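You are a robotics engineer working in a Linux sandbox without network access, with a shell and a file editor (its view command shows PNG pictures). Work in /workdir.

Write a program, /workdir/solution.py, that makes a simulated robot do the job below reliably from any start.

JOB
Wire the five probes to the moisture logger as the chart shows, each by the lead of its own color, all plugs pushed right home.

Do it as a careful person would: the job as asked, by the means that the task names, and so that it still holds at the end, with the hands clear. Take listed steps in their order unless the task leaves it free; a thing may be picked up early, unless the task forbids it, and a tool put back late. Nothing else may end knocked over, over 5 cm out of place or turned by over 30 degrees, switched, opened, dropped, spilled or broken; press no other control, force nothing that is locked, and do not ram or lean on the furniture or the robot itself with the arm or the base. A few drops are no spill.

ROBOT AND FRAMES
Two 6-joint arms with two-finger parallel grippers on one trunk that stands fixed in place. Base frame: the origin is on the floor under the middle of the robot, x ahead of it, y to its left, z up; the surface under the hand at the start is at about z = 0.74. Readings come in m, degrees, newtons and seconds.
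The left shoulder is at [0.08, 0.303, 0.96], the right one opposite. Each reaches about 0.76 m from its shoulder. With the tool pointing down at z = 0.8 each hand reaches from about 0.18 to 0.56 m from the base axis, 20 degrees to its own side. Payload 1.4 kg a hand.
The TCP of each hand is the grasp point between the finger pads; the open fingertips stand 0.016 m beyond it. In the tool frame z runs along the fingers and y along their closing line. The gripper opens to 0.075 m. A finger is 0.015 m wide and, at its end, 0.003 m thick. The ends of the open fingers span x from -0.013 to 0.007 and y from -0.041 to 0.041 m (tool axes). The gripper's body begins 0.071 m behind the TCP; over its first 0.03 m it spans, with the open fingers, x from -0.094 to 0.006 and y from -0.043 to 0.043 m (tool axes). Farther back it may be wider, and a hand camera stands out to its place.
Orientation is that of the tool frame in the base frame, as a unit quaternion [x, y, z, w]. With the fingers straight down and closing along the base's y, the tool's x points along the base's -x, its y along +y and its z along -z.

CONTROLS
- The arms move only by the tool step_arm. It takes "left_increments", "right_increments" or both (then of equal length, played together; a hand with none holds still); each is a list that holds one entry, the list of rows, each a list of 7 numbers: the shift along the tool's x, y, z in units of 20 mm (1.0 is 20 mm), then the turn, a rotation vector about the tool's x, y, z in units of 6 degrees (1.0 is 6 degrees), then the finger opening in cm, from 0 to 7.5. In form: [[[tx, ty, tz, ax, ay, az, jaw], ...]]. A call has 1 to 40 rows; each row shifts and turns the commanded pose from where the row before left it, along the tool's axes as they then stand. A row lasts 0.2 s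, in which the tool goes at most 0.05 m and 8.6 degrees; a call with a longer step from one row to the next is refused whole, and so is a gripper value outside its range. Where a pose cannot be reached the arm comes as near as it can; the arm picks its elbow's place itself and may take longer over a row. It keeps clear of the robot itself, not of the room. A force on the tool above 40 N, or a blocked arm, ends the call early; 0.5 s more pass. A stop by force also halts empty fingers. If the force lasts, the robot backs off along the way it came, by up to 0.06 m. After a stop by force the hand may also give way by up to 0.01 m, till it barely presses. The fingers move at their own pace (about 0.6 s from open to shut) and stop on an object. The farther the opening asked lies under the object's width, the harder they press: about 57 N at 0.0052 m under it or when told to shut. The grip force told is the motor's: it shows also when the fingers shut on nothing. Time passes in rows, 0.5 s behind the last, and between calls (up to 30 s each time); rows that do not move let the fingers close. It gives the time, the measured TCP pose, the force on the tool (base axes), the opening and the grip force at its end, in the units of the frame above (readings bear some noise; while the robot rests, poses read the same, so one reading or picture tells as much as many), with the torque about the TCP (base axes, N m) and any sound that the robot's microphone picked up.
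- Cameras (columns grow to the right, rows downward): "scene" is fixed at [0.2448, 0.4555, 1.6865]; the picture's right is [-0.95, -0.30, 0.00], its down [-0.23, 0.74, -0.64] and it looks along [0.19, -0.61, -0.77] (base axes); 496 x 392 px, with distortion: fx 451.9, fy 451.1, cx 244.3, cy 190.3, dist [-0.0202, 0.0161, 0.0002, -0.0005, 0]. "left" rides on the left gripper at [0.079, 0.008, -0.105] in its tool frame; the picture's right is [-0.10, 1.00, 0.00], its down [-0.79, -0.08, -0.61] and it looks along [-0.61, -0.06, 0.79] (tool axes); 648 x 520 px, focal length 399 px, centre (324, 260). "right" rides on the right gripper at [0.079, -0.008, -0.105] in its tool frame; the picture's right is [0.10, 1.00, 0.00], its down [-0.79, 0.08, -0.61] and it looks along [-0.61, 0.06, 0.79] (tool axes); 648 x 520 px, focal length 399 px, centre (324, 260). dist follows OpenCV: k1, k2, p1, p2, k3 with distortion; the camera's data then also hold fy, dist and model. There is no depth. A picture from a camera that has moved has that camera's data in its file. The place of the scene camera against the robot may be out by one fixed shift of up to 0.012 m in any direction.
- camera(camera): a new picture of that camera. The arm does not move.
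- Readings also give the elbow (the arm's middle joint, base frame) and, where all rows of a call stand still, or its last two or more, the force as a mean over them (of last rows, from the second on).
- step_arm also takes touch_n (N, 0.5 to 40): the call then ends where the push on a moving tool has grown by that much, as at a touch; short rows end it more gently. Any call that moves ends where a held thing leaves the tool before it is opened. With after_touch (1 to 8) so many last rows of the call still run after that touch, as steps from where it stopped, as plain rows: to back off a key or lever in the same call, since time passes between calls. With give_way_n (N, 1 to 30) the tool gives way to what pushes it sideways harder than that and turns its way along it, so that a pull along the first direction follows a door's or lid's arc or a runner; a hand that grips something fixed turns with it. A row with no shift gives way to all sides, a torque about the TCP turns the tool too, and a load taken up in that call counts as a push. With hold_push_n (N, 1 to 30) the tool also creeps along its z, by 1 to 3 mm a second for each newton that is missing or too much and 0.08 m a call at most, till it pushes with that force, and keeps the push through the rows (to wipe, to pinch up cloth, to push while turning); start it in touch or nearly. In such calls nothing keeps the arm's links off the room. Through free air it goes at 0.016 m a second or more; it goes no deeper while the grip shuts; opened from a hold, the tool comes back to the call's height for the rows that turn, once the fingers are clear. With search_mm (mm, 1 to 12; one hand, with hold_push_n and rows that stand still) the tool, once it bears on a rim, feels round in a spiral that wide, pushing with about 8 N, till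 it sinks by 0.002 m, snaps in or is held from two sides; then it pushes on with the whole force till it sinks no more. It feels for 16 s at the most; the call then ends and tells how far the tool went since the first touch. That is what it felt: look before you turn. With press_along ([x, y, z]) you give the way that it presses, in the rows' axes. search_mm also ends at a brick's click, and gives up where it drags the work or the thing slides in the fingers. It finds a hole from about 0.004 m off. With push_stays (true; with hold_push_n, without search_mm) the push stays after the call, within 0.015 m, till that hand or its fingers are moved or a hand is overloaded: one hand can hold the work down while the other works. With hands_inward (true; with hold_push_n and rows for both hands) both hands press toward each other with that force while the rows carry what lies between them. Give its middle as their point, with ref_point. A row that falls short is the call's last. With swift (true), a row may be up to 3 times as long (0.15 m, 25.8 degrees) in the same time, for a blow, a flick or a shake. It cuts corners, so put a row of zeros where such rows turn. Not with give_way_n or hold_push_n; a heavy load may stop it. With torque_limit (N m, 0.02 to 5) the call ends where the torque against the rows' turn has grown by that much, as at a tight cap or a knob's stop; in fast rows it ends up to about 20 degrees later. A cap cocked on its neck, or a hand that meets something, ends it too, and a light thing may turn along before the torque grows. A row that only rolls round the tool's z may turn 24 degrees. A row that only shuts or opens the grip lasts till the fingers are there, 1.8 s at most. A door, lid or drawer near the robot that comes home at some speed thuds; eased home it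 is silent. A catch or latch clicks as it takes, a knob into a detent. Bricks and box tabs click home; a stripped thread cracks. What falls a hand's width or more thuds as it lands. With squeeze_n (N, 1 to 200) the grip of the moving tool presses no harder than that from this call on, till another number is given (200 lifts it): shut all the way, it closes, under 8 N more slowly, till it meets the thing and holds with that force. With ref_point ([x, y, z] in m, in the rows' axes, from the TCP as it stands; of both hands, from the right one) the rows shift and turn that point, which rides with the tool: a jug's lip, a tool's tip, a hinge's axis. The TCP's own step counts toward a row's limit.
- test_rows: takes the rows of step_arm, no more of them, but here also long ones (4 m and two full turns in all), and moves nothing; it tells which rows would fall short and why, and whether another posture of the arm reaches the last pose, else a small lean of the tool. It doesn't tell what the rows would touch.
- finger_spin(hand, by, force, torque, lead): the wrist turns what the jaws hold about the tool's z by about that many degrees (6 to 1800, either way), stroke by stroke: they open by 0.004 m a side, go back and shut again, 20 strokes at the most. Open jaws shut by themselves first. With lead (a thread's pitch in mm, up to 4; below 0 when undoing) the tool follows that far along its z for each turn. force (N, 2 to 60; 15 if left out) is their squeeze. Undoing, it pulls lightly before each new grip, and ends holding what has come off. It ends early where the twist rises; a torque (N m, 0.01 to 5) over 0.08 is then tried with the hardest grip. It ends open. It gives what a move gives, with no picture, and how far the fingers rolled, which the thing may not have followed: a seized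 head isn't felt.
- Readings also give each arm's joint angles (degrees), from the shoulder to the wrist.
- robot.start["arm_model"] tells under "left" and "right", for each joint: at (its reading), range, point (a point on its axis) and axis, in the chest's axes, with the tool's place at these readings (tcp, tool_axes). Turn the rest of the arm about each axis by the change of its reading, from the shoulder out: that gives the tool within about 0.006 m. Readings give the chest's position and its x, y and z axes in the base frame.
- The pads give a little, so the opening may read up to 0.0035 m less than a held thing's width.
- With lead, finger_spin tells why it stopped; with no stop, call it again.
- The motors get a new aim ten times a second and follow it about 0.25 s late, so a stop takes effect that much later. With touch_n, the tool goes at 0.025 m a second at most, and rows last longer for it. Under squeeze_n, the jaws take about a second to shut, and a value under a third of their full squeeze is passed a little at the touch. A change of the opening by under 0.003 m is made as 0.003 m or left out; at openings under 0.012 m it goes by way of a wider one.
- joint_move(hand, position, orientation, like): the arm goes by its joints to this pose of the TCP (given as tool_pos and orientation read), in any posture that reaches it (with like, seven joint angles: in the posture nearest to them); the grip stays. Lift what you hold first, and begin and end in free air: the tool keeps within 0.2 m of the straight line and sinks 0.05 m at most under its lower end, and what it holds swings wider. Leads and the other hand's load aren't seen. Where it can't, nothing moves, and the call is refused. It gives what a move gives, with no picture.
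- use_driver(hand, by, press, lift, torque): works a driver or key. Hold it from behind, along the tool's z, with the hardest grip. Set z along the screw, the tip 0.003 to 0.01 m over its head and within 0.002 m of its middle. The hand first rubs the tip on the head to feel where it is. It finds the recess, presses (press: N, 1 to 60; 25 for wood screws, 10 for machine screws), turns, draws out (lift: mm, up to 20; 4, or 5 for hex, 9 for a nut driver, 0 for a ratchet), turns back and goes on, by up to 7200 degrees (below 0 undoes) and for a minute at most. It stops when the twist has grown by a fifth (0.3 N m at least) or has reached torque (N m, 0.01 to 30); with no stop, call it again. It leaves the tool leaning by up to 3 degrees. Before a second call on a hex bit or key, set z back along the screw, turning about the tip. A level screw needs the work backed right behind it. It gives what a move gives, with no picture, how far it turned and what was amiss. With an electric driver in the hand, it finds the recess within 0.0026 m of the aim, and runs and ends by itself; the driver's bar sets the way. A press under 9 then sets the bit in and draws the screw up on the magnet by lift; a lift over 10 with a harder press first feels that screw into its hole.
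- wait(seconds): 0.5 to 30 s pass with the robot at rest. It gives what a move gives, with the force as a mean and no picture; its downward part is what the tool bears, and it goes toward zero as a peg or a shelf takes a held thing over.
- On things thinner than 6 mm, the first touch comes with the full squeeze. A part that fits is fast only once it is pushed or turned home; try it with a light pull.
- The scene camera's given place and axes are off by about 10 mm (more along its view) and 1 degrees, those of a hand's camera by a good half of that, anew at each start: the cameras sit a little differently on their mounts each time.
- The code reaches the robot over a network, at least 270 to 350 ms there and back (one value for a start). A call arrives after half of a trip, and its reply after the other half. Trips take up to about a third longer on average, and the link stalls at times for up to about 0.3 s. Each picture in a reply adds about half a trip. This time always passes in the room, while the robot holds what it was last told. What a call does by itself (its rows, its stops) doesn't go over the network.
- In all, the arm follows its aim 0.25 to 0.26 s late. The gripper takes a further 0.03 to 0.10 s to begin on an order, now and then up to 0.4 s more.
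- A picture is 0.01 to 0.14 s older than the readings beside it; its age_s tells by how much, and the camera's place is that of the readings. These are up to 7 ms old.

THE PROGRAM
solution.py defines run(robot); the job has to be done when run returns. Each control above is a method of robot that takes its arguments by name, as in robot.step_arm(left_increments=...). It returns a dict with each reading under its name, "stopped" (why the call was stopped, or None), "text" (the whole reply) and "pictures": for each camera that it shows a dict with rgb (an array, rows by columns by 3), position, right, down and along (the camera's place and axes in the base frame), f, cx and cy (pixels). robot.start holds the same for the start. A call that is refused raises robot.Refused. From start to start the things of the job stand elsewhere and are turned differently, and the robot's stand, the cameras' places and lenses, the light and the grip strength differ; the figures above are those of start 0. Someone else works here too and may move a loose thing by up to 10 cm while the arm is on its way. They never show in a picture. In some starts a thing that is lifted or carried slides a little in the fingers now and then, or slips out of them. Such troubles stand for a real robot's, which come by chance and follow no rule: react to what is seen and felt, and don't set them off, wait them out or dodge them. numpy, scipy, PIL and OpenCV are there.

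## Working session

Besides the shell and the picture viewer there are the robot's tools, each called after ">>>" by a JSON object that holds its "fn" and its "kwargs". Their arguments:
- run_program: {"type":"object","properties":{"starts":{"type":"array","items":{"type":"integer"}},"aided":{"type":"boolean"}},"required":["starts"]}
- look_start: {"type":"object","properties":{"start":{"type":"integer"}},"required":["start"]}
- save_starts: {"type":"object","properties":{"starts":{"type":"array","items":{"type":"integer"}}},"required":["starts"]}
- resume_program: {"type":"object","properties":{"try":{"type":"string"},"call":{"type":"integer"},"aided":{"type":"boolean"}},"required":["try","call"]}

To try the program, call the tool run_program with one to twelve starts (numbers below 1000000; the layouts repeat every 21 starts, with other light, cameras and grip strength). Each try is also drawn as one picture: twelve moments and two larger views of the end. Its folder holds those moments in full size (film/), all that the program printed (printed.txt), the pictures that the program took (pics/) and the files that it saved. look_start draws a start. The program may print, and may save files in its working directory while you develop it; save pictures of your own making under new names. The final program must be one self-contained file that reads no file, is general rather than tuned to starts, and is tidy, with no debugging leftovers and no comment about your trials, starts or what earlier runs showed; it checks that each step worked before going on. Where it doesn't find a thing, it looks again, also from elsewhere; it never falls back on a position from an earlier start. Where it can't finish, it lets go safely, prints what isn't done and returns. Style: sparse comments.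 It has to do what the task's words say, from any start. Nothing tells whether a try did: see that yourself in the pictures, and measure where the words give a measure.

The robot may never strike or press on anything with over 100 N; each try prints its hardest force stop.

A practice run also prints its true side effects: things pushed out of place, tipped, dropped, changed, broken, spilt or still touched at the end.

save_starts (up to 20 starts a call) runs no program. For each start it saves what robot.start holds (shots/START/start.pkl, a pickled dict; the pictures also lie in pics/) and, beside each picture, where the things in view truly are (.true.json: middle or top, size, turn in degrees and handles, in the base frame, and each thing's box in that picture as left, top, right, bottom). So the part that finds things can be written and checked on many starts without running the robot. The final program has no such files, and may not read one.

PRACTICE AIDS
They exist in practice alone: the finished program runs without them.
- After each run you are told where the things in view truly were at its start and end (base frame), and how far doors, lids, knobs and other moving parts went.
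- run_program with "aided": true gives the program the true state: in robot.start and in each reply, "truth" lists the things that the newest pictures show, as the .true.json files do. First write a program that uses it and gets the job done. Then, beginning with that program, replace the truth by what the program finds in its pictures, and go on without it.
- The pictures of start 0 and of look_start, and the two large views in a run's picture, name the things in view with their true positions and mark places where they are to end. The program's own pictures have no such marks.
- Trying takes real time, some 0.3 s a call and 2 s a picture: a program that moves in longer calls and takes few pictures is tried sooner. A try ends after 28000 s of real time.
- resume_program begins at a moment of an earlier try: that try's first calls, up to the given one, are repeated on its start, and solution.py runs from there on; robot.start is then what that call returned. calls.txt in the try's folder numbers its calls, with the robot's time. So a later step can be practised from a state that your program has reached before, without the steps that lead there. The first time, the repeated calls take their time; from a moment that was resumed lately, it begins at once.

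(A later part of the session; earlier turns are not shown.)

```bash
cd /workdir && cat src/job.py | head -420
```

```text
class Unfinished(Exception):
    pass


class Job:
    def __init__(self, robot):
        self.robot = robot
        self.arms = [Arm(robot, side) for side in ("left", "right")]
        self.bench = Bench()
        self.busy = None

    def park(self, arm):
        outward = heading(60 * arm.sign)
        p = arm.base + 0.3 * outward + 1.05 * UP
        arm.travel(p, arm.upright(p, -outward, 25))

    def use(self, arm):
        if self.busy not in (None, arm):
            self.park(self.busy)
            arm.settle()
        self.busy = arm
        return arm

    def nearest(self, point):
        return min(self.arms, key=lambda arm: norm(arm.base - flat(point)) - 0.06 * (arm is self.busy))

    def glance(self, target, distance=0.3, roll=0, arm=None):
        """A picture from above the target, or None if no arm gets there."""
        arm = arm or self.nearest(target)
        inward = unit(arm.base - flat(target))
        for lean, extra in sorted(itertools.product(range(0, 55, 6), range(-100, 101, 20)),
                                  key=lambda c: c[0] + abs(c[1]) / 2):
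            R = arm.upright(target, turn(UP * np.radians(roll + extra)) @ inward, lean)
            eye, axes = arm.eye(np.zeros(3), R)
            sight = axes @ unit([0, -0.3, 1])
            p = target - sight * max(distance, (0.9 + eye[2] - target[2]) / max(-sight[2], 0.3)) - eye
            if arm.margin(p, R) > 4:
                if arm.held is None:
                    arm.jaw = 7.5
                self.use(arm).travel(p, R)
                return arm.look()
        return None

    def survey(self):
        """Find the logger, the probes, the table's rim and the leads, and calibrate both arms on the way."""
        bench, sights, tips = self.bench, [], []

        def note(view):
            if view is not None:
                sights.append((view, find_rings(view), find_sockets(view), []))

        self.use(self.arms[1])
        for arm in self.arms:
            for bearing, radius, lean in ((50, 0.3, 3), (30, 0.42, 10), (0, 0.42, 10), (0, 0.23, 0),
                                          (-40, 0.29, 3), (-32, 0.42, 10)):
                outward = heading(bearing * arm.sign)
                p = arm.base + radius * outward + UP
                self.use(arm).travel(p, arm.upright(p, -outward, lean))
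                note(arm.look())
        for attempt in range(6):
            points = max((view.on_plane(rings, PORT_Z) for view, rings, *_ in sights[::-1]),
                         key=lambda points: len(points) + 10 * (row_of_ports(points) is not None))
            if row_of_ports(points) is not None:
                bench.set_ports(points[row_of_ports(points)])
                break
            if len(points):
                note(self.glance(np.median(points, axis=0), 0.36, (0, 40, -40)[attempt % 3]))
        else:
            raise Unfinished("the logger was not found")
        ports = bench.ports()
        main = self.nearest(ports[2])
        for arm in sorted(self.arms, key=lambda arm: arm is main):
            if arm is main:
                shots = [(ports[0], 0.24, 70), (ports[1], 0.22, 10), (ports[2] + [0.06, 0, 0], 0.32, 0),
                         (ports[3], 0.22, -20), (ports[4], 0.24, -75)]
            else:
                end = ports[0 if arm.sign > 0 else 4]
                shots = [(end + [0.05, 0, 0], 0.3, 50), (end, 0.28, 0), (end + [0.1, 0.1 * arm.sign, 0], 0.28, -60)]
            for shot in shots:
                note(self.glance(*shot, arm))
            own = [view for view, *_ in sights if view.arm is arm]
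            pixels = find_fingertips(own)
            if pixels is not None:
                tips.append((own[0], pixels))
        bench.guess_sockets(sights)
        for loose in (True, False):
            bench.calibrate(self.arms, tips, sights, loose)
        views = [view for view, *_ in sights]
        bench.map_table(views)
        for colour in COLOURS:
            bench.plugs[colour] = merge_plugs(views, colour, bench)
            for view, _, _, plugs in sights:
                plugs += [(colour, view.project(centre)) for centre, *_ in find_plugs(view, colour, bench)]
        bench.calibrate(self.arms, tips, sights, False)
        bench.map_table(views)
        lid = bench.lid()
        bench.lid_pattern = pattern(max(views, key=lambda view: view.shows(lid).mean() - norm(view.origin - ports[2]) / 2), lid)
        for colour in COLOURS:
            bench.plugs[colour] = merge_plugs(views, colour, bench)
        for view in views:
            bench.note(view)
        self.study_chart(main)

    def study_chart(self, arm):
        for aside, lean in itertools.product((0, 0.15, -0.15, 0.3, -0.3), (38, 46)):
            outward = unit(flat(self.bench.ports()[2]) + [0.4, aside, 0] - arm.base)
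            p = arm.base + 0.36 * outward + 1.05 * UP
            arm.jaw = 0
            self.use(arm).travel(p, arm.upright(p, -outward, lean))
            self.bench.wiring = read_chart(arm.look())
            if self.bench.wiring:
                return
        raise Unfinished("the chart could not be read")

    def inspect(self, target):
        view = self.glance(target)
        if view is not None:
            self.bench.note(view)
        return view

    def locate(self, colour, count):
        """Look for so many loose plugs of a lead: where they and their cord were last, then all over the table."""
        bench, views, plugs = self.bench, [], []
        known = [centre for centre, _ in bench.plugs[colour]] + list(trace_cord(bench, colour)[0][::8, :3])
        middle = at_height(bench.ports()[2], TABLE)
        places = [middle + [x, y, 0] for x in (0, 0.27) for y in np.arange(-0.5, 0.51, 0.25)]
        places.sort(key=lambda place: norm(place - (known[0] if known else middle)))
        for k, target in enumerate(known + places):
            if k >= len(known) and len(plugs) >= count:
                break
            if k >= len(known) or not any(bench.shown(view, target + circle(0.02, 8)).mean() > 0.7 for view in views):
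                views += filter(None, [self.inspect(target)])
                plugs = merge_plugs(views, colour, bench)[:count]
        bench.plugs[colour] = plugs
        log('located', colour, *[str(c * 1000) + str(a[:2] * 100) for c, a in plugs], len(views), 'views', true_all(views[0], colour, self))

    def seats(self, colour, end, trail):
        """For each arm: the cost of plugging into that hole, and the best angle between the plug and the fingers."""
        hole = self.bench.hole(colour, end)
        return {arm: min((plan_seat(arm, self.bench, hole, held_at(angle), trail)[0] + (angle - 22) / 3, angle)
                         for angle in (22, 28, 34, 40)) for arm in self.arms}

    def plan_plugging(self, colour, end, plugs):
        """The best way to pick up one of these plugs and to stand it up for its hole."""
        bench, best = self.bench, (np.inf, None, None)
        hole = bench.hole(colour, end)
        if bench.anchor(colour) is None and len(plugs) < 2:
            return best
        for k, (centre, axis) in enumerate(plugs):
            tug = functools.partial(bench.tug, colour, plugs[:k] + plugs[k + 1:])
            trail = unit(flat(plugs[k - 1][0] - hole)) if end == "port" else heading(0)
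            for arm, (seat, goal) in self.seats(colour, end, trail).items():
                grasp = plan_grasp(arm, bench, one_rod(centre, axis), PLUG_RADIUS, PIN_FIRST_ANGLES)
                cost = seat + grasp.cost + tug(hole) * (end == "port")
                if cost < best[0]:
                    pivot = plan_pivot(arm, bench, angle_of(gripped(grasp)), goal, centre, tug)[0]
                    log('    option', arm.side, centre * 1000, 'seat', round(seat, 1), goal, 'grasp', round(grasp.cost, 1), 'tug', round(tug(hole), 1), 'pivot', round(pivot, 1))
                    if cost + pivot < best[0]:
                        best = cost + pivot, grasp, (goal, tug, trail)
        return best

    def approach(self, grasp, colour):
        """Come down over a plug or a cord, looking at it twice. Gives the grasp as it then stands, or None."""
        arm = self.use(grasp.arm)
        for gap, go in ((HOVER, arm.travel), (0.024, arm.move)):
            centre, axis = grasp.centre, grasp.axis
            p, R = grasp_pose(centre, axis, grasp.radius, grasp.tilt)
            arm.jaw = 100 * grasp.opening
            go(p - gap * R[:, 2], R)
            view = arm.look()
            if grasp.radius == PLUG_RADIUS:
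                seen = [plug[:2] for plug in find_plugs(view, colour, self.bench) if plug[1] @ axis > 0.7]
            else:
                seen = [(rod[:3], rod[3:6] * np.sign(rod[3:6] @ axis)) for rod in find_cord(view, colour, self.bench)]
            seen = sorted((rod for rod in seen if norm(rod[0] - centre) < 0.02), key=lambda rod: norm(rod[0] - centre))
            log('  seen', view.n, *[((r[0] - centre) * 1000, r[1][:2] * 100) for r in seen[:1]])
            if seen:
                grasp = grasp._replace(centre=seen[0][0], axis=unit(sum(rod[1] for rod in seen[:3])))
            elif gap == HOVER and view.shows(centre + np.outer([-0.022, 0, 0.022], axis)).all():
                return None
            if arm.margin(*grasp_pose(grasp.centre, grasp.axis, grasp.radius, grasp.tilt)) < -1:
                grasp = plan_grasp(arm, self.bench, one_rod(grasp.centre, grasp.axis), grasp.radius, grasp.angles)
                log('! replan', round(grasp.cost, 1))
                if grasp.arm is None:
                    return None
        return grasp

    def grasp(self, planned, colour):
        """Shut the fingers on a plug or a cord and lift it. Gives the grasp as it was made, or None."""
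        log('grasp', planned.arm.side, planned.radius, planned.centre * 1000, 'cost', round(planned.cost, 1), Rot.from_matrix(planned.tilt).as_euler('ZXY', degrees=True), planned.opening)
        self.bench.tried.append(planned.centre)
        arm, grasp = planned.arm, self.approach(planned, colour)
        if grasp is None:
            return None
        p, R = grasp_pose(grasp.centre, grasp.axis, grasp.radius, grasp.tilt)
        p = p - 0.002 * grasp.axis * (grasp.radius == PLUG_RADIUS)
        arm.move(p - 0.014 * R[:, 2], R, rest=1)
        if norm(np.cross(arm.pose()[0] - p, R[:, 2])) > 0.002:
            arm.inch(arm.joints(p - 0.012 * R[:, 2], R) - arm.q - arm.slack, 2)
        arm.move(p - 0.004 * UP, R, 0.006)
        log('  off', R.T @ (arm.pose()[0] - p) * 1000)
        if arm.pose()[0][2] < p[2] - 0.002 or abs(R[2, 1]) > 0.2:
            arm.move(p - 0.01 * UP, R, 0.006, 1)
        arm.grip(0, squeeze_n=20)
        arm.grip(0, 2, squeeze_n=200 if grasp.radius == PLUG_RADIUS else 20)
        if arm.holds(grasp.radius):
            arm.move(p - HOVER * R[:, 2], R, 0.015)
        log('  holds', arm.holds(grasp.radius), arm.opening)
        if arm.holds(grasp.radius):
            return grasp
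        self.let_go(arm)
        return None

    def let_go(self, arm):
        arm.held = arm.tether = None
        arm.grip(2.4)
        p, R = arm.pose()
        arm.move(p + 0.05 * UP, R, 0.012, 0)

    def pick_up(self, planned, colour):
        """Take a plug off the table. Gives its tip and axis in the tool's axes, or None."""
        grasp = self.grasp(planned, colour)
        if grasp is None:
            return None
        self.bench.plugs[colour] = [plug for plug in self.bench.plugs[colour] if norm(plug[0] - planned.centre) > 0.005]
        grasp.arm.tether = self.bench.tether(colour)
        return gripped(grasp)

    def plan_put_down(self, arm, colour, end, plug, others):
        seats = {picker: cost for picker, (cost, _) in self.seats(colour, end, heading(0)).items()}
        return plan_place(arm, self.bench, colour, plug, others, seats)

    def put_down(self, arm, colour, end, plug):
        """Lay the plug that the arm may still hold beside the logger."""
        cost, pose, laid = self.plan_put_down(arm, colour, end, plug, self.bench.plugs[colour])
        log('put down', round(cost, 1), laid and (laid[0] * 1000, laid[1][:2] * 100))
        if pose and arm.holds(PLUG_RADIUS):
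            p, R = pose
            if arm.travel(p - 0.03 * laid[1] + 0.06 * UP, R) and arm.move(p + 0.02 * UP, R, rest=0):
                arm.move(p, R, 0.008)
            self.bench.plugs[colour].insert(0, laid)
        self.let_go(arm)

    def plan_carry(self, colour, end):
        """The cheapest grasp for moving a lead, and for a grasp of its cord the poses that lay it out."""
        bench, options = self.bench, [(np.inf, None, None)]
        plugs, loose = bench.plugs[colour], bench.anchor(colour) is None
        cord, way = trace_cord(bench, colour)
        some = np.unique(np.rint(cord[:, :3] / 0.015), axis=0, return_index=True)[1]
        costs = 60 * abs(way - (0.22 if loose else 0.13)) + 300 * np.maximum(0.02 - cord[:, 6], 0)
        for arm in self.arms:
            for k, (centre, axis) in enumerate(plugs):
                others = plugs[:k] + plugs[k + 1:]
                grasp = plan_grasp(arm, bench, one_rod(centre, axis), PLUG_RADIUS, PLUG_ANGLES)
                cost, pose, laid = self.plan_put_down(arm, colour, end, gripped(grasp), others) if grasp.arm else options[0]
                if pose:
                    after = min(self.plan_plugging(colour, end, [laid] + others)[0], 25)
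                    idle = 100 * max(0.1 - norm(laid[0] - centre) - 0.1 * norm(laid[1] - axis), 0)
                    options.append((grasp.cost + cost + after + idle, grasp, None))
                    log('  by plug', arm.side, centre * 1000, 'to', laid[0] * 1000, *np.round([grasp.cost, cost, after, idle], 1))
            grasp = plan_grasp(arm, bench, (cord[some, :3], cord[some, 3:6], costs[some]), CORD_RADIUS, CORD_ANGLES)
            if grasp.arm:
                short = min(way[some][grasp.which] + 0.005, LEAD_LENGTH / 2)
                near = lengths(cord[:, :3] - grasp.centre) < 0.025
                side = -np.sign(grasp.tilt[0, 0] * (cord[near, :3] - grasp.centre) @ grasp.axis @ (way[near] - way[near].mean()))
                cost, poses = plan_lay(arm, bench, colour, short, LEAD_LENGTH - short if loose else short, side * loose)
                options.append((grasp.cost + cost + 45, grasp, poses))
                log('  by cord', arm.side, round(grasp.cost, 1), round(cost, 1), round(short, 2), side)
        return min(options, key=lambda option: option[0])

    def carry(self, colour, end):
        """Bring a loose plug of a lead, or the whole of it, to where it is easy to pick up."""
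        cost, grasp, poses = self.plan_carry(colour, end)
        if cost == np.inf:
            return
        if poses is None:
            plug = self.pick_up(grasp, colour)
            if plug is not None:
                self.put_down(grasp.arm, colour, end, plug)
        elif self.grasp(grasp, colour):
            self.lay_out(grasp.arm, poses)
            self.bench.plugs[colour] = [(at_height(poses[1][0], TABLE), heading(0))]
            self.bench.cords[colour] = self.bench.cords[colour][:0]
            self.let_go(grasp.arm)

    def lay_out(self, arm, poses):
        """Lift the held cord till its plugs hang clear, and lay it out."""
        p, R = arm.pose()
        outward, side = unit(flat(p) - arm.base), turn(np.cross(-UP, R[:, 2])).T @ R[:, 0]
        lifts = [hanging_pose(arm, at_height(p, poses[0][0][2]) - back * outward, side) for back in np.arange(0, 0.3, 0.02)]
        lifted = max(lifts, key=lambda pose: min(arm.margin(*pose), 3))
        if (arm.follow(arm.line((p, R), lifted, 0.02))
                and arm.play(arm.leading(np.linspace(arm.q, arm.joints(*poses[0]), 25)), 6)):
            arm.follow([pose for a, b in zip(poses, poses[1:]) for pose in arm.line(a, b, 0.015)])

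    def sight_plug(self, arm, colour):
        """How the plug sits in the fingers, looked at from more than one place if need be; None if it is gone."""
        for _ in range(3):
            if not arm.holds(PLUG_RADIUS):
                break
            plug = find_held(arm.look(), colour)
            if plug is not None:
                return plug
            p, R = arm.pose()
            arm.move(p + 0.03 * UP + 0.03 * unit(arm.base - flat(p)), R)
        return None

    def stand_up(self, arm, colour, held, goal, tug):
        """Lever the loosely held plug against a wall until it points nearly along the fingers."""
        plug = find_held(arm.look(), colour, held - 8, held + 8) or held_at(held)
        for stroke in range(3):
            wall = plan_pivot(arm, self.bench, held, goal, arm.pose()[0], tug)[1]
            if wall is None or not arm.holds(PLUG_RADIUS):
                return False
            point, inward = wall
            log('wall', point * 1000, inward[:2] * 100)
            path = functools.partial(pivot_path, point - 0.003 * stroke * UP, inward, held, goal)
            (p, R), stage, angle = path(0, [0])[0], 0, held
            overlap = 0.013 + 0.005 * stroke - (norm(plug[0] - PINCH) + 0.002 - LEVER) / 2
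            go = arm.move if stroke and norm(arm.pose()[0] - p) < 0.1 else arm.travel
            if not (go(p - 0.02 * inward + 0.05 * UP, R) and arm.move(p - 0.015 * inward, R, rest=0)):
                return False
            arm.grip(0, 2, squeeze_n=5)
            while angle > goal + 4 and stage < (1.3 if angle < 90 else 0.99) and arm.holds(PLUG_RADIUS):
                step = np.clip((angle - goal) / 80, 0.05, 0.2) if stage else 0.6
                if not arm.follow(path(overlap, np.linspace(stage, stage + step, int(step / 0.07) + 2))):
                    break
                stage += step
                log('  stage', round(stage, 2))
                plug = find_held(arm.look(), colour, -10, 54)
                angle = 90 if plug is None else angle_of(plug)
            p, R = arm.pose()
            arm.move(p - 0.02 * inward, R, 0.01, 0)
            arm.grip(0, 2, squeeze_n=200)
            arm.move(p - 0.04 * inward + 0.05 * UP, R)
            plug = self.sight_plug(arm, colour)
            if plug is None or angle_of(plug) < goal + 15:
                break
            held = max(angle_of(plug), 60)
        arm.held = plug
        return plug is not None and 3 < angle_of(plug) < 50

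    def sight_hole(self, arm, colour, end, trail):
        """Hold the plug upright over its hole. Gives the hole's place and the pattern round it, or None."""
        bench = self.bench
        for attempt in range(4):
            hole = bench.hole(colour, end)
            cost, R = plan_seat(arm, bench, hole, arm.held, turn(UP * (0, 0, 1.2, -1.2)[attempt]) @ trail)
            if cost == np.inf or not arm.travel(hole + 0.022 * UP - R @ arm.held[0], R):
                return None
            view = arm.look()
            bench.note(view)
            seen = find_hole(view, hole, 0.012) if norm(bench.hole(colour, end) - hole) < 0.008 else None
            log('  hole', view.n, None if seen is None else (seen - hole) * 1000, 'seat', round(cost, 1), true_held(view, colour))
            if seen is not None:
                grid = level_grid(seen, 0, (0.018, 0.018), 0.0003)
                return seen, pattern(view, grid, lengths(grid - seen) < 0.002 + (PORT_RADIUS if end == "port" else SOCKET_RADIUS))
            arm.move(hole + 0.12 * UP - R @ arm.held[0], R)
            bench.note(arm.look())
        return None

    def insert(self, arm, colour, end, trail):
        """Set the pin down, see how far off the hole it is and set it down again, till it sinks in; then push it home."""
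        sighted = self.sight_hole(arm, colour, end, trail)
        if sighted is None:
            return False
        hole, patch = sighted
        R = arm.pose()[1]
        away = unit(flat(hole - arm.eye(*arm.pose())[0]))
        aside = np.cross(UP, away)

        def offset():
            view = arm.look()
            score, shift = match(pattern(view, level_grid(hole, 0, (0.028, 0.028), 0.0003)), patch)
            miss = view.on_plane(view.project(arm.tip()), hole[2]) - hole - 0.0003 * np.r_[shift, 0]
            log('  offset', view.n, np.array([miss @ away, miss @ aside]) * 1000, 'score', round(float(score), 2), 'shift', shift * 0.3, 'tip', (arm.tip() - hole) * 1000, true_held(view, colour))
            return miss

        arc, target = arm.jacobian()[:, 1], hole + 0.003 * away + 0.002 * aside
        arm.move(target + 0.01 * arc / arc[2] - R @ arm.held[0], R, 0.008)
        arm.snapped, level, near = False, None, 0
        for _ in range(12):
            if not arm.holds(PLUG_RADIUS):
                return False
            if level:
                arm.steer(target)
            arm.touch_down(level or hole[2], bool(level))
            miss, z = offset(), arm.tip()[2]
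            level = z if level is None or abs(z - level - 0.001) < 0.003 or z > level else level
            if abs(miss @ aside) < 0.0025 and miss @ away < 0.0025:
                if 0.0006 < norm(miss) < 0.0025:
                    arm.press(-4 * UP - 2 * unit(miss))
                arm.press(-12 * UP, 3)
                log('  pressed', round((arm.tip()[2] - level) * 1000, 1))
                if arm.snapped or (arm.tip()[2] < level - 0.0035 and offset() @ away < -0.003):
                    return self.push_home(arm, hole, away)
                arm.press(-UP, 2)
                miss = offset()
                near += norm(miss) < 0.0012
            target = arm.tip() - miss + 0.0004 * min(near, 4) * turn(UP * 2.4 * near) @ away
            arm.rise(level + 0.005 - arm.tip()[2] + 0.01 * (miss @ away < -0.006))
        return False

    def push_home(self, arm, hole, away):
        """Push ever harder, rocking the plug if it sticks, until it snaps in."""
        p, R = arm.pose()
        pivot, aside = hole - 0.004 * UP, np.cross(UP, away)
        rocks = [(0, 0)] * 4 + [(3, 0), (-3, 0), (0, 3), (0, -3), (6, 0), (-6, 0), (0, 0), (0, 0), (0, 0)]
        for force, (a, b) in zip((16, 19, 22, 25) + (24,) * 6 + (28, 32, 36), rocks):
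            if arm.snapped or not arm.holds(PLUG_RADIUS):
                break
            tilt = turn(np.radians(a) * aside + np.radians(b) * away)
            arm.press(-force * UP, 2, arm.joints(pivot + tilt @ (p - pivot), tilt @ R) if a or b else None)
            if not a and not b:
                p, R = arm.pose()
            log('  push', force, a, b, arm.snapped)
        arm.press(0 * UP, 2)
        log('  pushed', arm.snapped)
```

```bash
cd /workdir && cat src/job.py | tail -n +421; cat c3.py
```

```text
        return arm.snapped

    def plug_in(self, colour, end, grasp, goal, tug, trail):
        arm, bench, plug = grasp.arm, self.bench, self.pick_up(grasp, colour)
        if plug is None:
            return
        if self.stand_up(arm, colour, angle_of(plug), goal, tug) and self.insert(arm, colour, end, trail):
            bench.seated.add((colour, end))
            bench.tried.clear()
            log('SEATED', colour, end)
            self.let_go(arm)
            return
        log('FAILED', colour, end)
        p, R = arm.pose()
        arm.move(p + 0.03 * UP, R, 0.006, 0)
        self.put_down(arm, colour, end, arm.held or plug)

    def wire(self, colour):
        bench, moves = self.bench, 0
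        for _ in range(10):
            ends = [end for end in ENDS if (colour, end) not in bench.seated]
            if not ends:
                return
            checkpoint(self)
            self.locate(colour, len(ends))
            cost, grasp, plan = self.plan_plugging(colour, ends[0], bench.plugs[colour])
            log('plan', colour, ends[0], round(cost, 1))
            if cost < 14 + 5 * moves:
                self.plug_in(colour, ends[0], grasp, *plan)
                moves = 0
            else:
                self.carry(colour, ends[0])
                moves += 1
        raise Unfinished(f"the {colour} lead is not plugged in")


def run(robot):
    job = Job(Spy(robot)) if not RESUME else restore(robot)
    try:
        if not job.bench.wiring:
            job.survey()
        for colour in ("yellow", "blue", "green", "red", "white"):
            try:
                job.wire(colour)
            except Unfinished as reason:
                print("Not finished:", reason)
        job.park(job.busy)
    except Unfinished as reason:
        print("Not finished:", reason)
    finally:
        dump(job)
def cord_mask(view, colour):
    """The pixels of thin lines of that colour."""
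    shade = view.shade(colour)
    image, least = (view.bright, 0.3) if colour == "white" else (shade, 0.1)
    thin = cv2.morphologyEx(image, cv2.MORPH_TOPHAT, cv2.getStructuringElement(cv2.MORPH_ELLIPSE, (15, 15))) > least
    return cv2.morphologyEx(np.uint8(thin & (shade > 0.02) & view.free), cv2.MORPH_OPEN, np.ones((2, 2)))


def find_cord(views, colour, bench):
    """Points of a cord in space: on each ray through it, the place that two more pictures agree on."""
    masks = [cord_mask(view, colour) for view in views]
    gaps = [cv2.distanceTransform(1 - mask, cv2.DIST_L2, 5) for mask in masks]
    cloud = [np.zeros((0, 3))]
    for view, mask in zip(views, masks):
        uv = np.argwhere(mask)[np.argsort(-cv2.GaussianBlur(np.float32(mask), (0, 0), 2)[mask > 0]), ::-1]
        uv = uv[np.unique(uv // 5, axis=0, return_index=True)[1]]
        points = view.on_plane(uv[:, None], np.arange(TABLE - 0.004, 0.91, 0.003)[:, None])
        others = [(other, gap) for other, gap in zip(views, gaps) if other is not view]
        fits = [other.shows(points) * np.maximum(
            1 - sample(gap, other.project(points)) * lengths(points - other.origin) / other.focal / 0.004, -1)
            for other, gap in others]
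        score = sum((np.maximum(fit, 0) for fit in fits), 0 * points[..., 0])
        likely = score > 0.8
        for (other, _), fit in zip(others, fits):
            score[likely] += np.minimum(fit[likely], 0) * bench.in_sight(other, points[likely])
        score[likely] *= bench.in_sight(view, points[likely])
        score[:, 1:-1] = (score[:, :-2] + 2 * score[:, 1:-1] + score[:, 2:]) / 4
        best = points[np.arange(len(uv)), score.argmax(axis=1)]
        cloud.append(best[(score.max(axis=1) > 1) & (lengths(best - view.origin) < 0.6)])
    return np.vstack(cloud)


def trace_cord(cloud, anchor):
    """The points of a cloud that make up one cord, its direction at each, and the way along it to each.

    The way counts from the anchor, or without one from an end.
    """
    nodes, axes, tree = [], [], KDTree(cloud)
    for point in cloud[np.unique(np.rint(cloud / 0.006), axis=0, return_index=True)[1]]:
        near = cloud[tree.query_ball_point(point, 0.014)]
        spread, directions = np.linalg.eigh(np.cov(near.T)) if len(near) > 9 else (np.zeros(3), None)
        if spread[2] > max(3 * spread[1], 0.005 ** 2):
            axes.append(directions[:, 2])
            nodes.append(near.mean(axis=0) + axes[-1] * (axes[-1] @ (point - near.mean(axis=0))))
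    if len(nodes) < 5:
        return np.zeros((0, 3)), np.zeros((0, 3)), np.zeros(0)
    count, nodes = len(nodes), np.array(nodes + [anchor] * (anchor is not None))
    gaps = lengths(nodes[:, None] - nodes)
    links = np.where(gaps < 0.014, gaps, minimum_spanning_tree(gaps * (gaps < (0.05 if anchor is None else 0.1))).toarray())
    ways = dijkstra(links, directed=False)
    ways[ways > CORD_LENGTH + 0.04] = -1
    way = ways[ways.max(axis=1).argmax() if anchor is None else -1, :count]
    return nodes[:count][way >= 0], np.array(axes)[way >= 0], way[way >= 0]
```

View /workdir/start0/pics/000_scene.png

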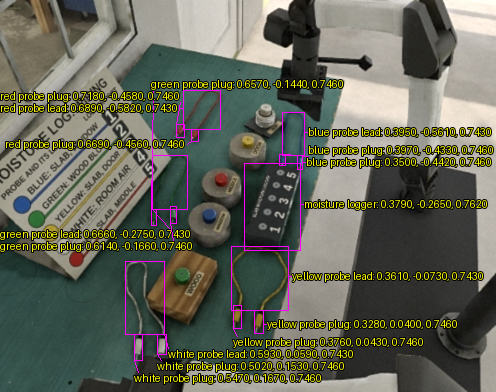

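```bash
cd /workdir && cat dev.py t34.py dg.py lg.py nv.py ed.py; ls runs | tail -30; nproc; free -g
```

```text
import pickle,glob,time,sys,json,os
from mont import mont
OFFLINE=True
for _f in ('core','dbg','view','arm','see','bench','plan','job'): exec(compile(open(f'/workdir/src/{_f}.py').read(),f'/workdir/src/{_f}.py','exec'))
def bgr(v): return v.rgb[...,::-1].copy()
def dots(im,uv,c=(0,255,255),r=1):
    for p in np.reshape(uv,(-1,2)):
        if np.all(np.abs(p)<3000): cv2.circle(im,(int(round(p[0]*8)),int(round(p[1]*8))),int(r*8),c,-1,cv2.LINE_AA,3)
class Fake:
    Refused=Exception
def load(run,only=None):
    run=run if run.startswith('runs') else 'runs/'+run
    S=pickle.load(open(run+'/state.pkl','rb')); r=Fake(); r.start=S['start']; job=Job(r)
    for a in job.arms:
        a.errors=np.r_[S['errors'][a.side],0,0,0][:15]; p,R=a.told; pic=r.start['pictures'][a.side]
        a.mount=S['mounts'][a.side] if 'mounts' in S else (R.T@(pic['position']-p),R.T@camera_axes(pic))
    job.bench.__dict__.update(S['bench']); views=[]
    files=sorted(glob.glob(run+'/pics/*.png'),key=lambda f:int(os.path.basename(f).split('_')[0])); files=[f for f in files if '/000_' not in f and 'scene' not in f]
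    files=files[-len(S['views']):]
    for d,f in zip(S['views'],files):
        if only is not None and d['n'] not in only: continue
        a=job.arms[d['side']=='right']; a.opening=d['opening']; a.q=d['q']; a.held=d.get('held')
        v=View(dict(d['picture'],rgb=cv2.imread(f)[...,::-1]),a); v.n=d['n']; v.truth=d['truth']; v.file=f; views.append(v)
    return job,views
def load_rec(s):
    f=f'v/rec{s}.pkl'
    r=Fake(); r.start=pickle.load(open(f'shots/{s}/start.pkl','rb')); job=Job(r); views=[]
    for k,e in enumerate(pickle.load(open(f'runs/012_start{s}/rec.pkl','rb'))):
        a=job.arms[e['side']=='right']; a.opening=e['opening']; v=View(e['pic'],a); v.n=k; v.truth=e['truth']; views.append(v)
    b=job.bench
    if not os.path.exists(f):
        sights=[(v,find_rings(v),find_sockets(v)) for v in views]
        for v,rings,_ in sights:
            P=v.on_plane(rings,PORT_Z); row=row_of_ports(P)
            if row is not None: b.set_ports(P[row])
        tips=[]
        for a in job.arms:
            own=[v for v in views[:12] if v.arm is a]; tips.append((own[0],find_fingertips(own)))
        b.guess_sockets(sights)
        for l in(True,False): b.calibrate(job.arms,tips,sights,l)
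        pickle.dump((b.logger,b.sockets,[a.errors for a in job.arms]),open(f,'wb'))
    b.logger,b.sockets,E=pickle.load(open(f,'rb'))
    for a,e in zip(job.arms,E): a.errors=e
    for v in views: v.place()
    return job,views
def mosaic(job,V,z=0.743,cell=0.0015):
    y0=job.bench.logger[1]
    xs=np.arange(0.85,0.22,-cell); ys=np.arange(y0+0.62,y0-0.55,-cell)
    P=np.dstack(np.meshgrid(xs,ys,[z],indexing='ij')); best=np.zeros(P.shape[:2]); im=np.zeros(P.shape,np.uint8)
    for v in V:
        d=v.origin-P; w=d[...,2]/lengths(d)*v.shows(P); m=w>best; best[m]=w[m]; im[m]=sample(bgr(v),v.project(P))[m]
    return im,lambda p:np.stack([(ys[0]-p[...,1])/cell,(xs[0]-p[...,0])/cell],-1)
BGR=dict(blue=(255,120,0),green=(0,255,0),yellow=(0,255,255),white=(255,255,255),red=(0,0,255))
def draw_bench(job,im,px):
    b=job.bench
    xs=np.arange(0.22,0.85,0.002); ys=np.arange(-1,1,0.002); P=np.dstack(np.meshgrid(xs,ys,[TABLE+0.02],indexing='ij'))
    dots(im,px(P[abs(b.clearance(P))<0.0008]),(255,0,255),0.5); dots(im,px(P[abs(b.mapped(b.ground,P))<0.0015]),(255,255,0),0.5)
def truth_job(s):
    r=Fake(); r.start=pickle.load(open(f'shots/{s}/start.pkl','rb')); job=Job(r); b=job.bench
    T={}
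    for c in ('left','right','scene'):
        for t in json.load(open(f'shots/{s}/pics/000_{c}.true.json'))['things']: T[(t['name'],tuple(t['centre']))]=t
    T=list(T.values()); return job,T
from dev import *
from scipy.sparse.csgraph import minimum_spanning_tree
CORD_LENGTH=0.426
exec(open('c3.py').read())
def in_sight(self, view, points):
    rise = (view.origin - points) / (view.origin[2] - points[..., 2:])
    seen=np.min([self.clearance(points + rise * h, False) for h in (0.006, 0.02, 0.035, 0.045, 0.06)], axis=0) > 0
    return seen & (self.mapped(self.chart, points) > 0) & (self.mapped(self.ground, points) > -0.03)
Bench.in_sight=in_sight
def cases():
    out=[]
    for s in range(10):
        for l in open(f'runs/020_start{s}/log.txt'):
            if l.startswith('! chaos'): w=l.split(); out.append((s,w[2],[int(x) for x in w[3:]]))
    return out
def get(s,ns):
    job,V=load(f'020_start{s}',set(ns))
    job.bench.__dict__.update(pickle.load(open(f'runs/020_start{s}/bench{ns[0]}.pkl','rb')))
    return job,V
def jet(x): return tuple(int(x) for x in cv2.applyColorMap(np.uint8([[np.clip(x*255,0,255)]]),cv2.COLORMAP_JET)[0,0])
if __name__=='__main__':
    C=cases(); ims=[];labels=[]
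    for k,(s,c,ns) in enumerate(C):
        if c not in sys.argv: continue
        job,V=get(s,ns)
        t=time.time(); P=find_cord(V,c,job.bench); N,A,W=trace_cord(P,job.bench.anchor(c)); t=time.time()-t
        v=V[0]; im=bgr(v); dots(im,v.project(P),(255,0,255),0.8)
        for p,w in zip(N,W): dots(im,v.project(p),jet(w/0.43),2.5)
        ims.append(im[:390]); labels.append(f'{k} {len(P)} {W.max(initial=0):.2f}')
    mont(ims,'v/a.png',5,0.48,labels)
import sys,re,glob
def nums(s): return [float(x) for x in re.findall(r'-?\d+\.?\d*(?:e-?\d+)?',s)]
for run in sys.argv[1:]:
  for d in sorted(glob.glob(f'runs/{run}*')) if not run[-1].isdigit() or '_' not in run else [f'runs/{run}']:
    print('==',d); line=''; off=0; pushes=[]
    for l in open(d+'/log.txt'):
        l=l.rstrip(); t=l.strip()
        if l.startswith('#'):
            if 'stopped' in l: line+=f' STOP@{l.split()[0][1:]}'
            elif 'reach' in l: line+=f' REACH@{l.split()[0][1:]}'
            continue
        if t.startswith('CHECKPOINT'):
            if line: print(line)
            line=t.split()[1]; off=0
        elif t.startswith('located'):
            a=t.split('TRUE')[0]; P=re.findall(r'\[([^\]]*)\]\[([^\]]*)\]',a)
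            import math
            line+=' '+t.split()[1][0]+' '+''.join('(%d,%d>%d)'%(*nums(p)[:2],math.degrees(math.atan2(*nums(q)[::-1]))) for p,q in P)+'v'+re.search(r'(\d+) views',t).group(1)
        elif t.startswith('plan'): line+=' '+t.split()[2]+':'+t.split()[3]
        elif t.startswith('grasp'): w=t.split(); line+=' G'+w[1][0].upper()+('c' if w[2]=='0.002' else '')+'%s'%str([int(x) for x in nums(t.split('cost')[1])[1:4]]).replace(' ','')
        elif t.startswith('off '): line+='%s'%str([int(round(x)) for x in nums(t)]).replace(' ','')
        elif t.startswith('holds False'): line+=' MISS'
        elif t.startswith('put down'): n=nums(t); line+=' put'+(str([int(x) for x in n[1:3]]).replace(' ','') if len(n)>2 else ' NONE')
        elif t.startswith('wall'): line+=' W'
        elif t.startswith('held'): line+=' %d'%nums(t)[1]+('?' if 0<float(re.search(r'score (\S+)',t).group(1))<6.5 else '')
        elif t.startswith('not held'): line+=' notheld'
        elif t.startswith('hole'): line+=' H'+('-' if 'None' in t else ''); line+=('t'+re.search(r'tilt (\d+)',t).group(1) if 'tilt' in t else '')
        elif t.startswith('offset'): line+='.'
        elif t.startswith('push '): line+='p'
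        elif t.split()[0] in('SEATED','FAILED'): line+=' '+t.split()[0]
        elif t.startswith('SOCKET'): line+=' sock'
        elif t.startswith('LOGGER'): line+=' logger'
        elif t.startswith('!'): line+=' '+t
    print(line)
import sys,re
run,a,b=sys.argv[1],int(sys.argv[2]),int(sys.argv[3]); on=False
for l in open(f'runs/{run}/log.txt'):
    m=re.match(r'#(\d+)',l)
    if m: on=a<=int(m.group(1))<=b
    if on and not l.startswith('  lid') and not l.startswith('    option') and not (' pic ' in l and len(sys.argv)<5):
        l=re.sub(r' t \d+\.\d','',l); l=re.sub(r'\[ +','[',re.sub(r' +',' ',l)).replace('. ',' ').replace('.]',']')
        print(l.rstrip()[:150])
from dev import *
# nv.py run:n ... : the first picture at or after call n
ims=[];labels=[]
for a in sys.argv[1:]:
    if ':' not in a: continue
    run,ns=a.split(':'); run=run.replace('.','_start')
    N=[d['n'] for d in pickle.load(open(f'runs/{run}/state.pkl','rb'))['views']]
    want={min(n for n in N if n>=int(x)) for x in ns.split(',')}
    job,V=load(run,want)
    for v in V: ims.append(bgr(v)[:400,64:584]); labels.append(f'{run[9:]}:{v.n}')
mont(ims,'v/a.png',3,0.85,labels)
def sub(f,a,b,n=1):
    s=open(f'/workdir/src/{f}.py').read(); assert s.count(a)>=1,(f,a); open(f'/workdir/src/{f}.py','w').write(s.replace(a,b) if n==0 else s.replace(a,b,n))
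def between(f,a,b,new):
    s=open(f'/workdir/src/{f}.py').read(); i=s.index(a); j=s.index(b,i) if b else len(s); open(f'/workdir/src/{f}.py','w').write(s[:i]+new+s[j:])
016_start3
017_start16
018_start0
018_start15
018_start16
018_start3
019_start0
019_start15
019_start16
019_start3
020_start0
020_start1
020_start2
020_start3
020_start4
020_start5
020_start6
020_start7
020_start8
020_start9
021_start0
021_start1
021_start2
021_start3
021_start4
021_start5
021_start6
021_start7
021_start8
021_start9
2
               total        used        free      shared  buff/cache   available
Mem:               3           0           3           0           0           3
Swap:              0           0           0
```

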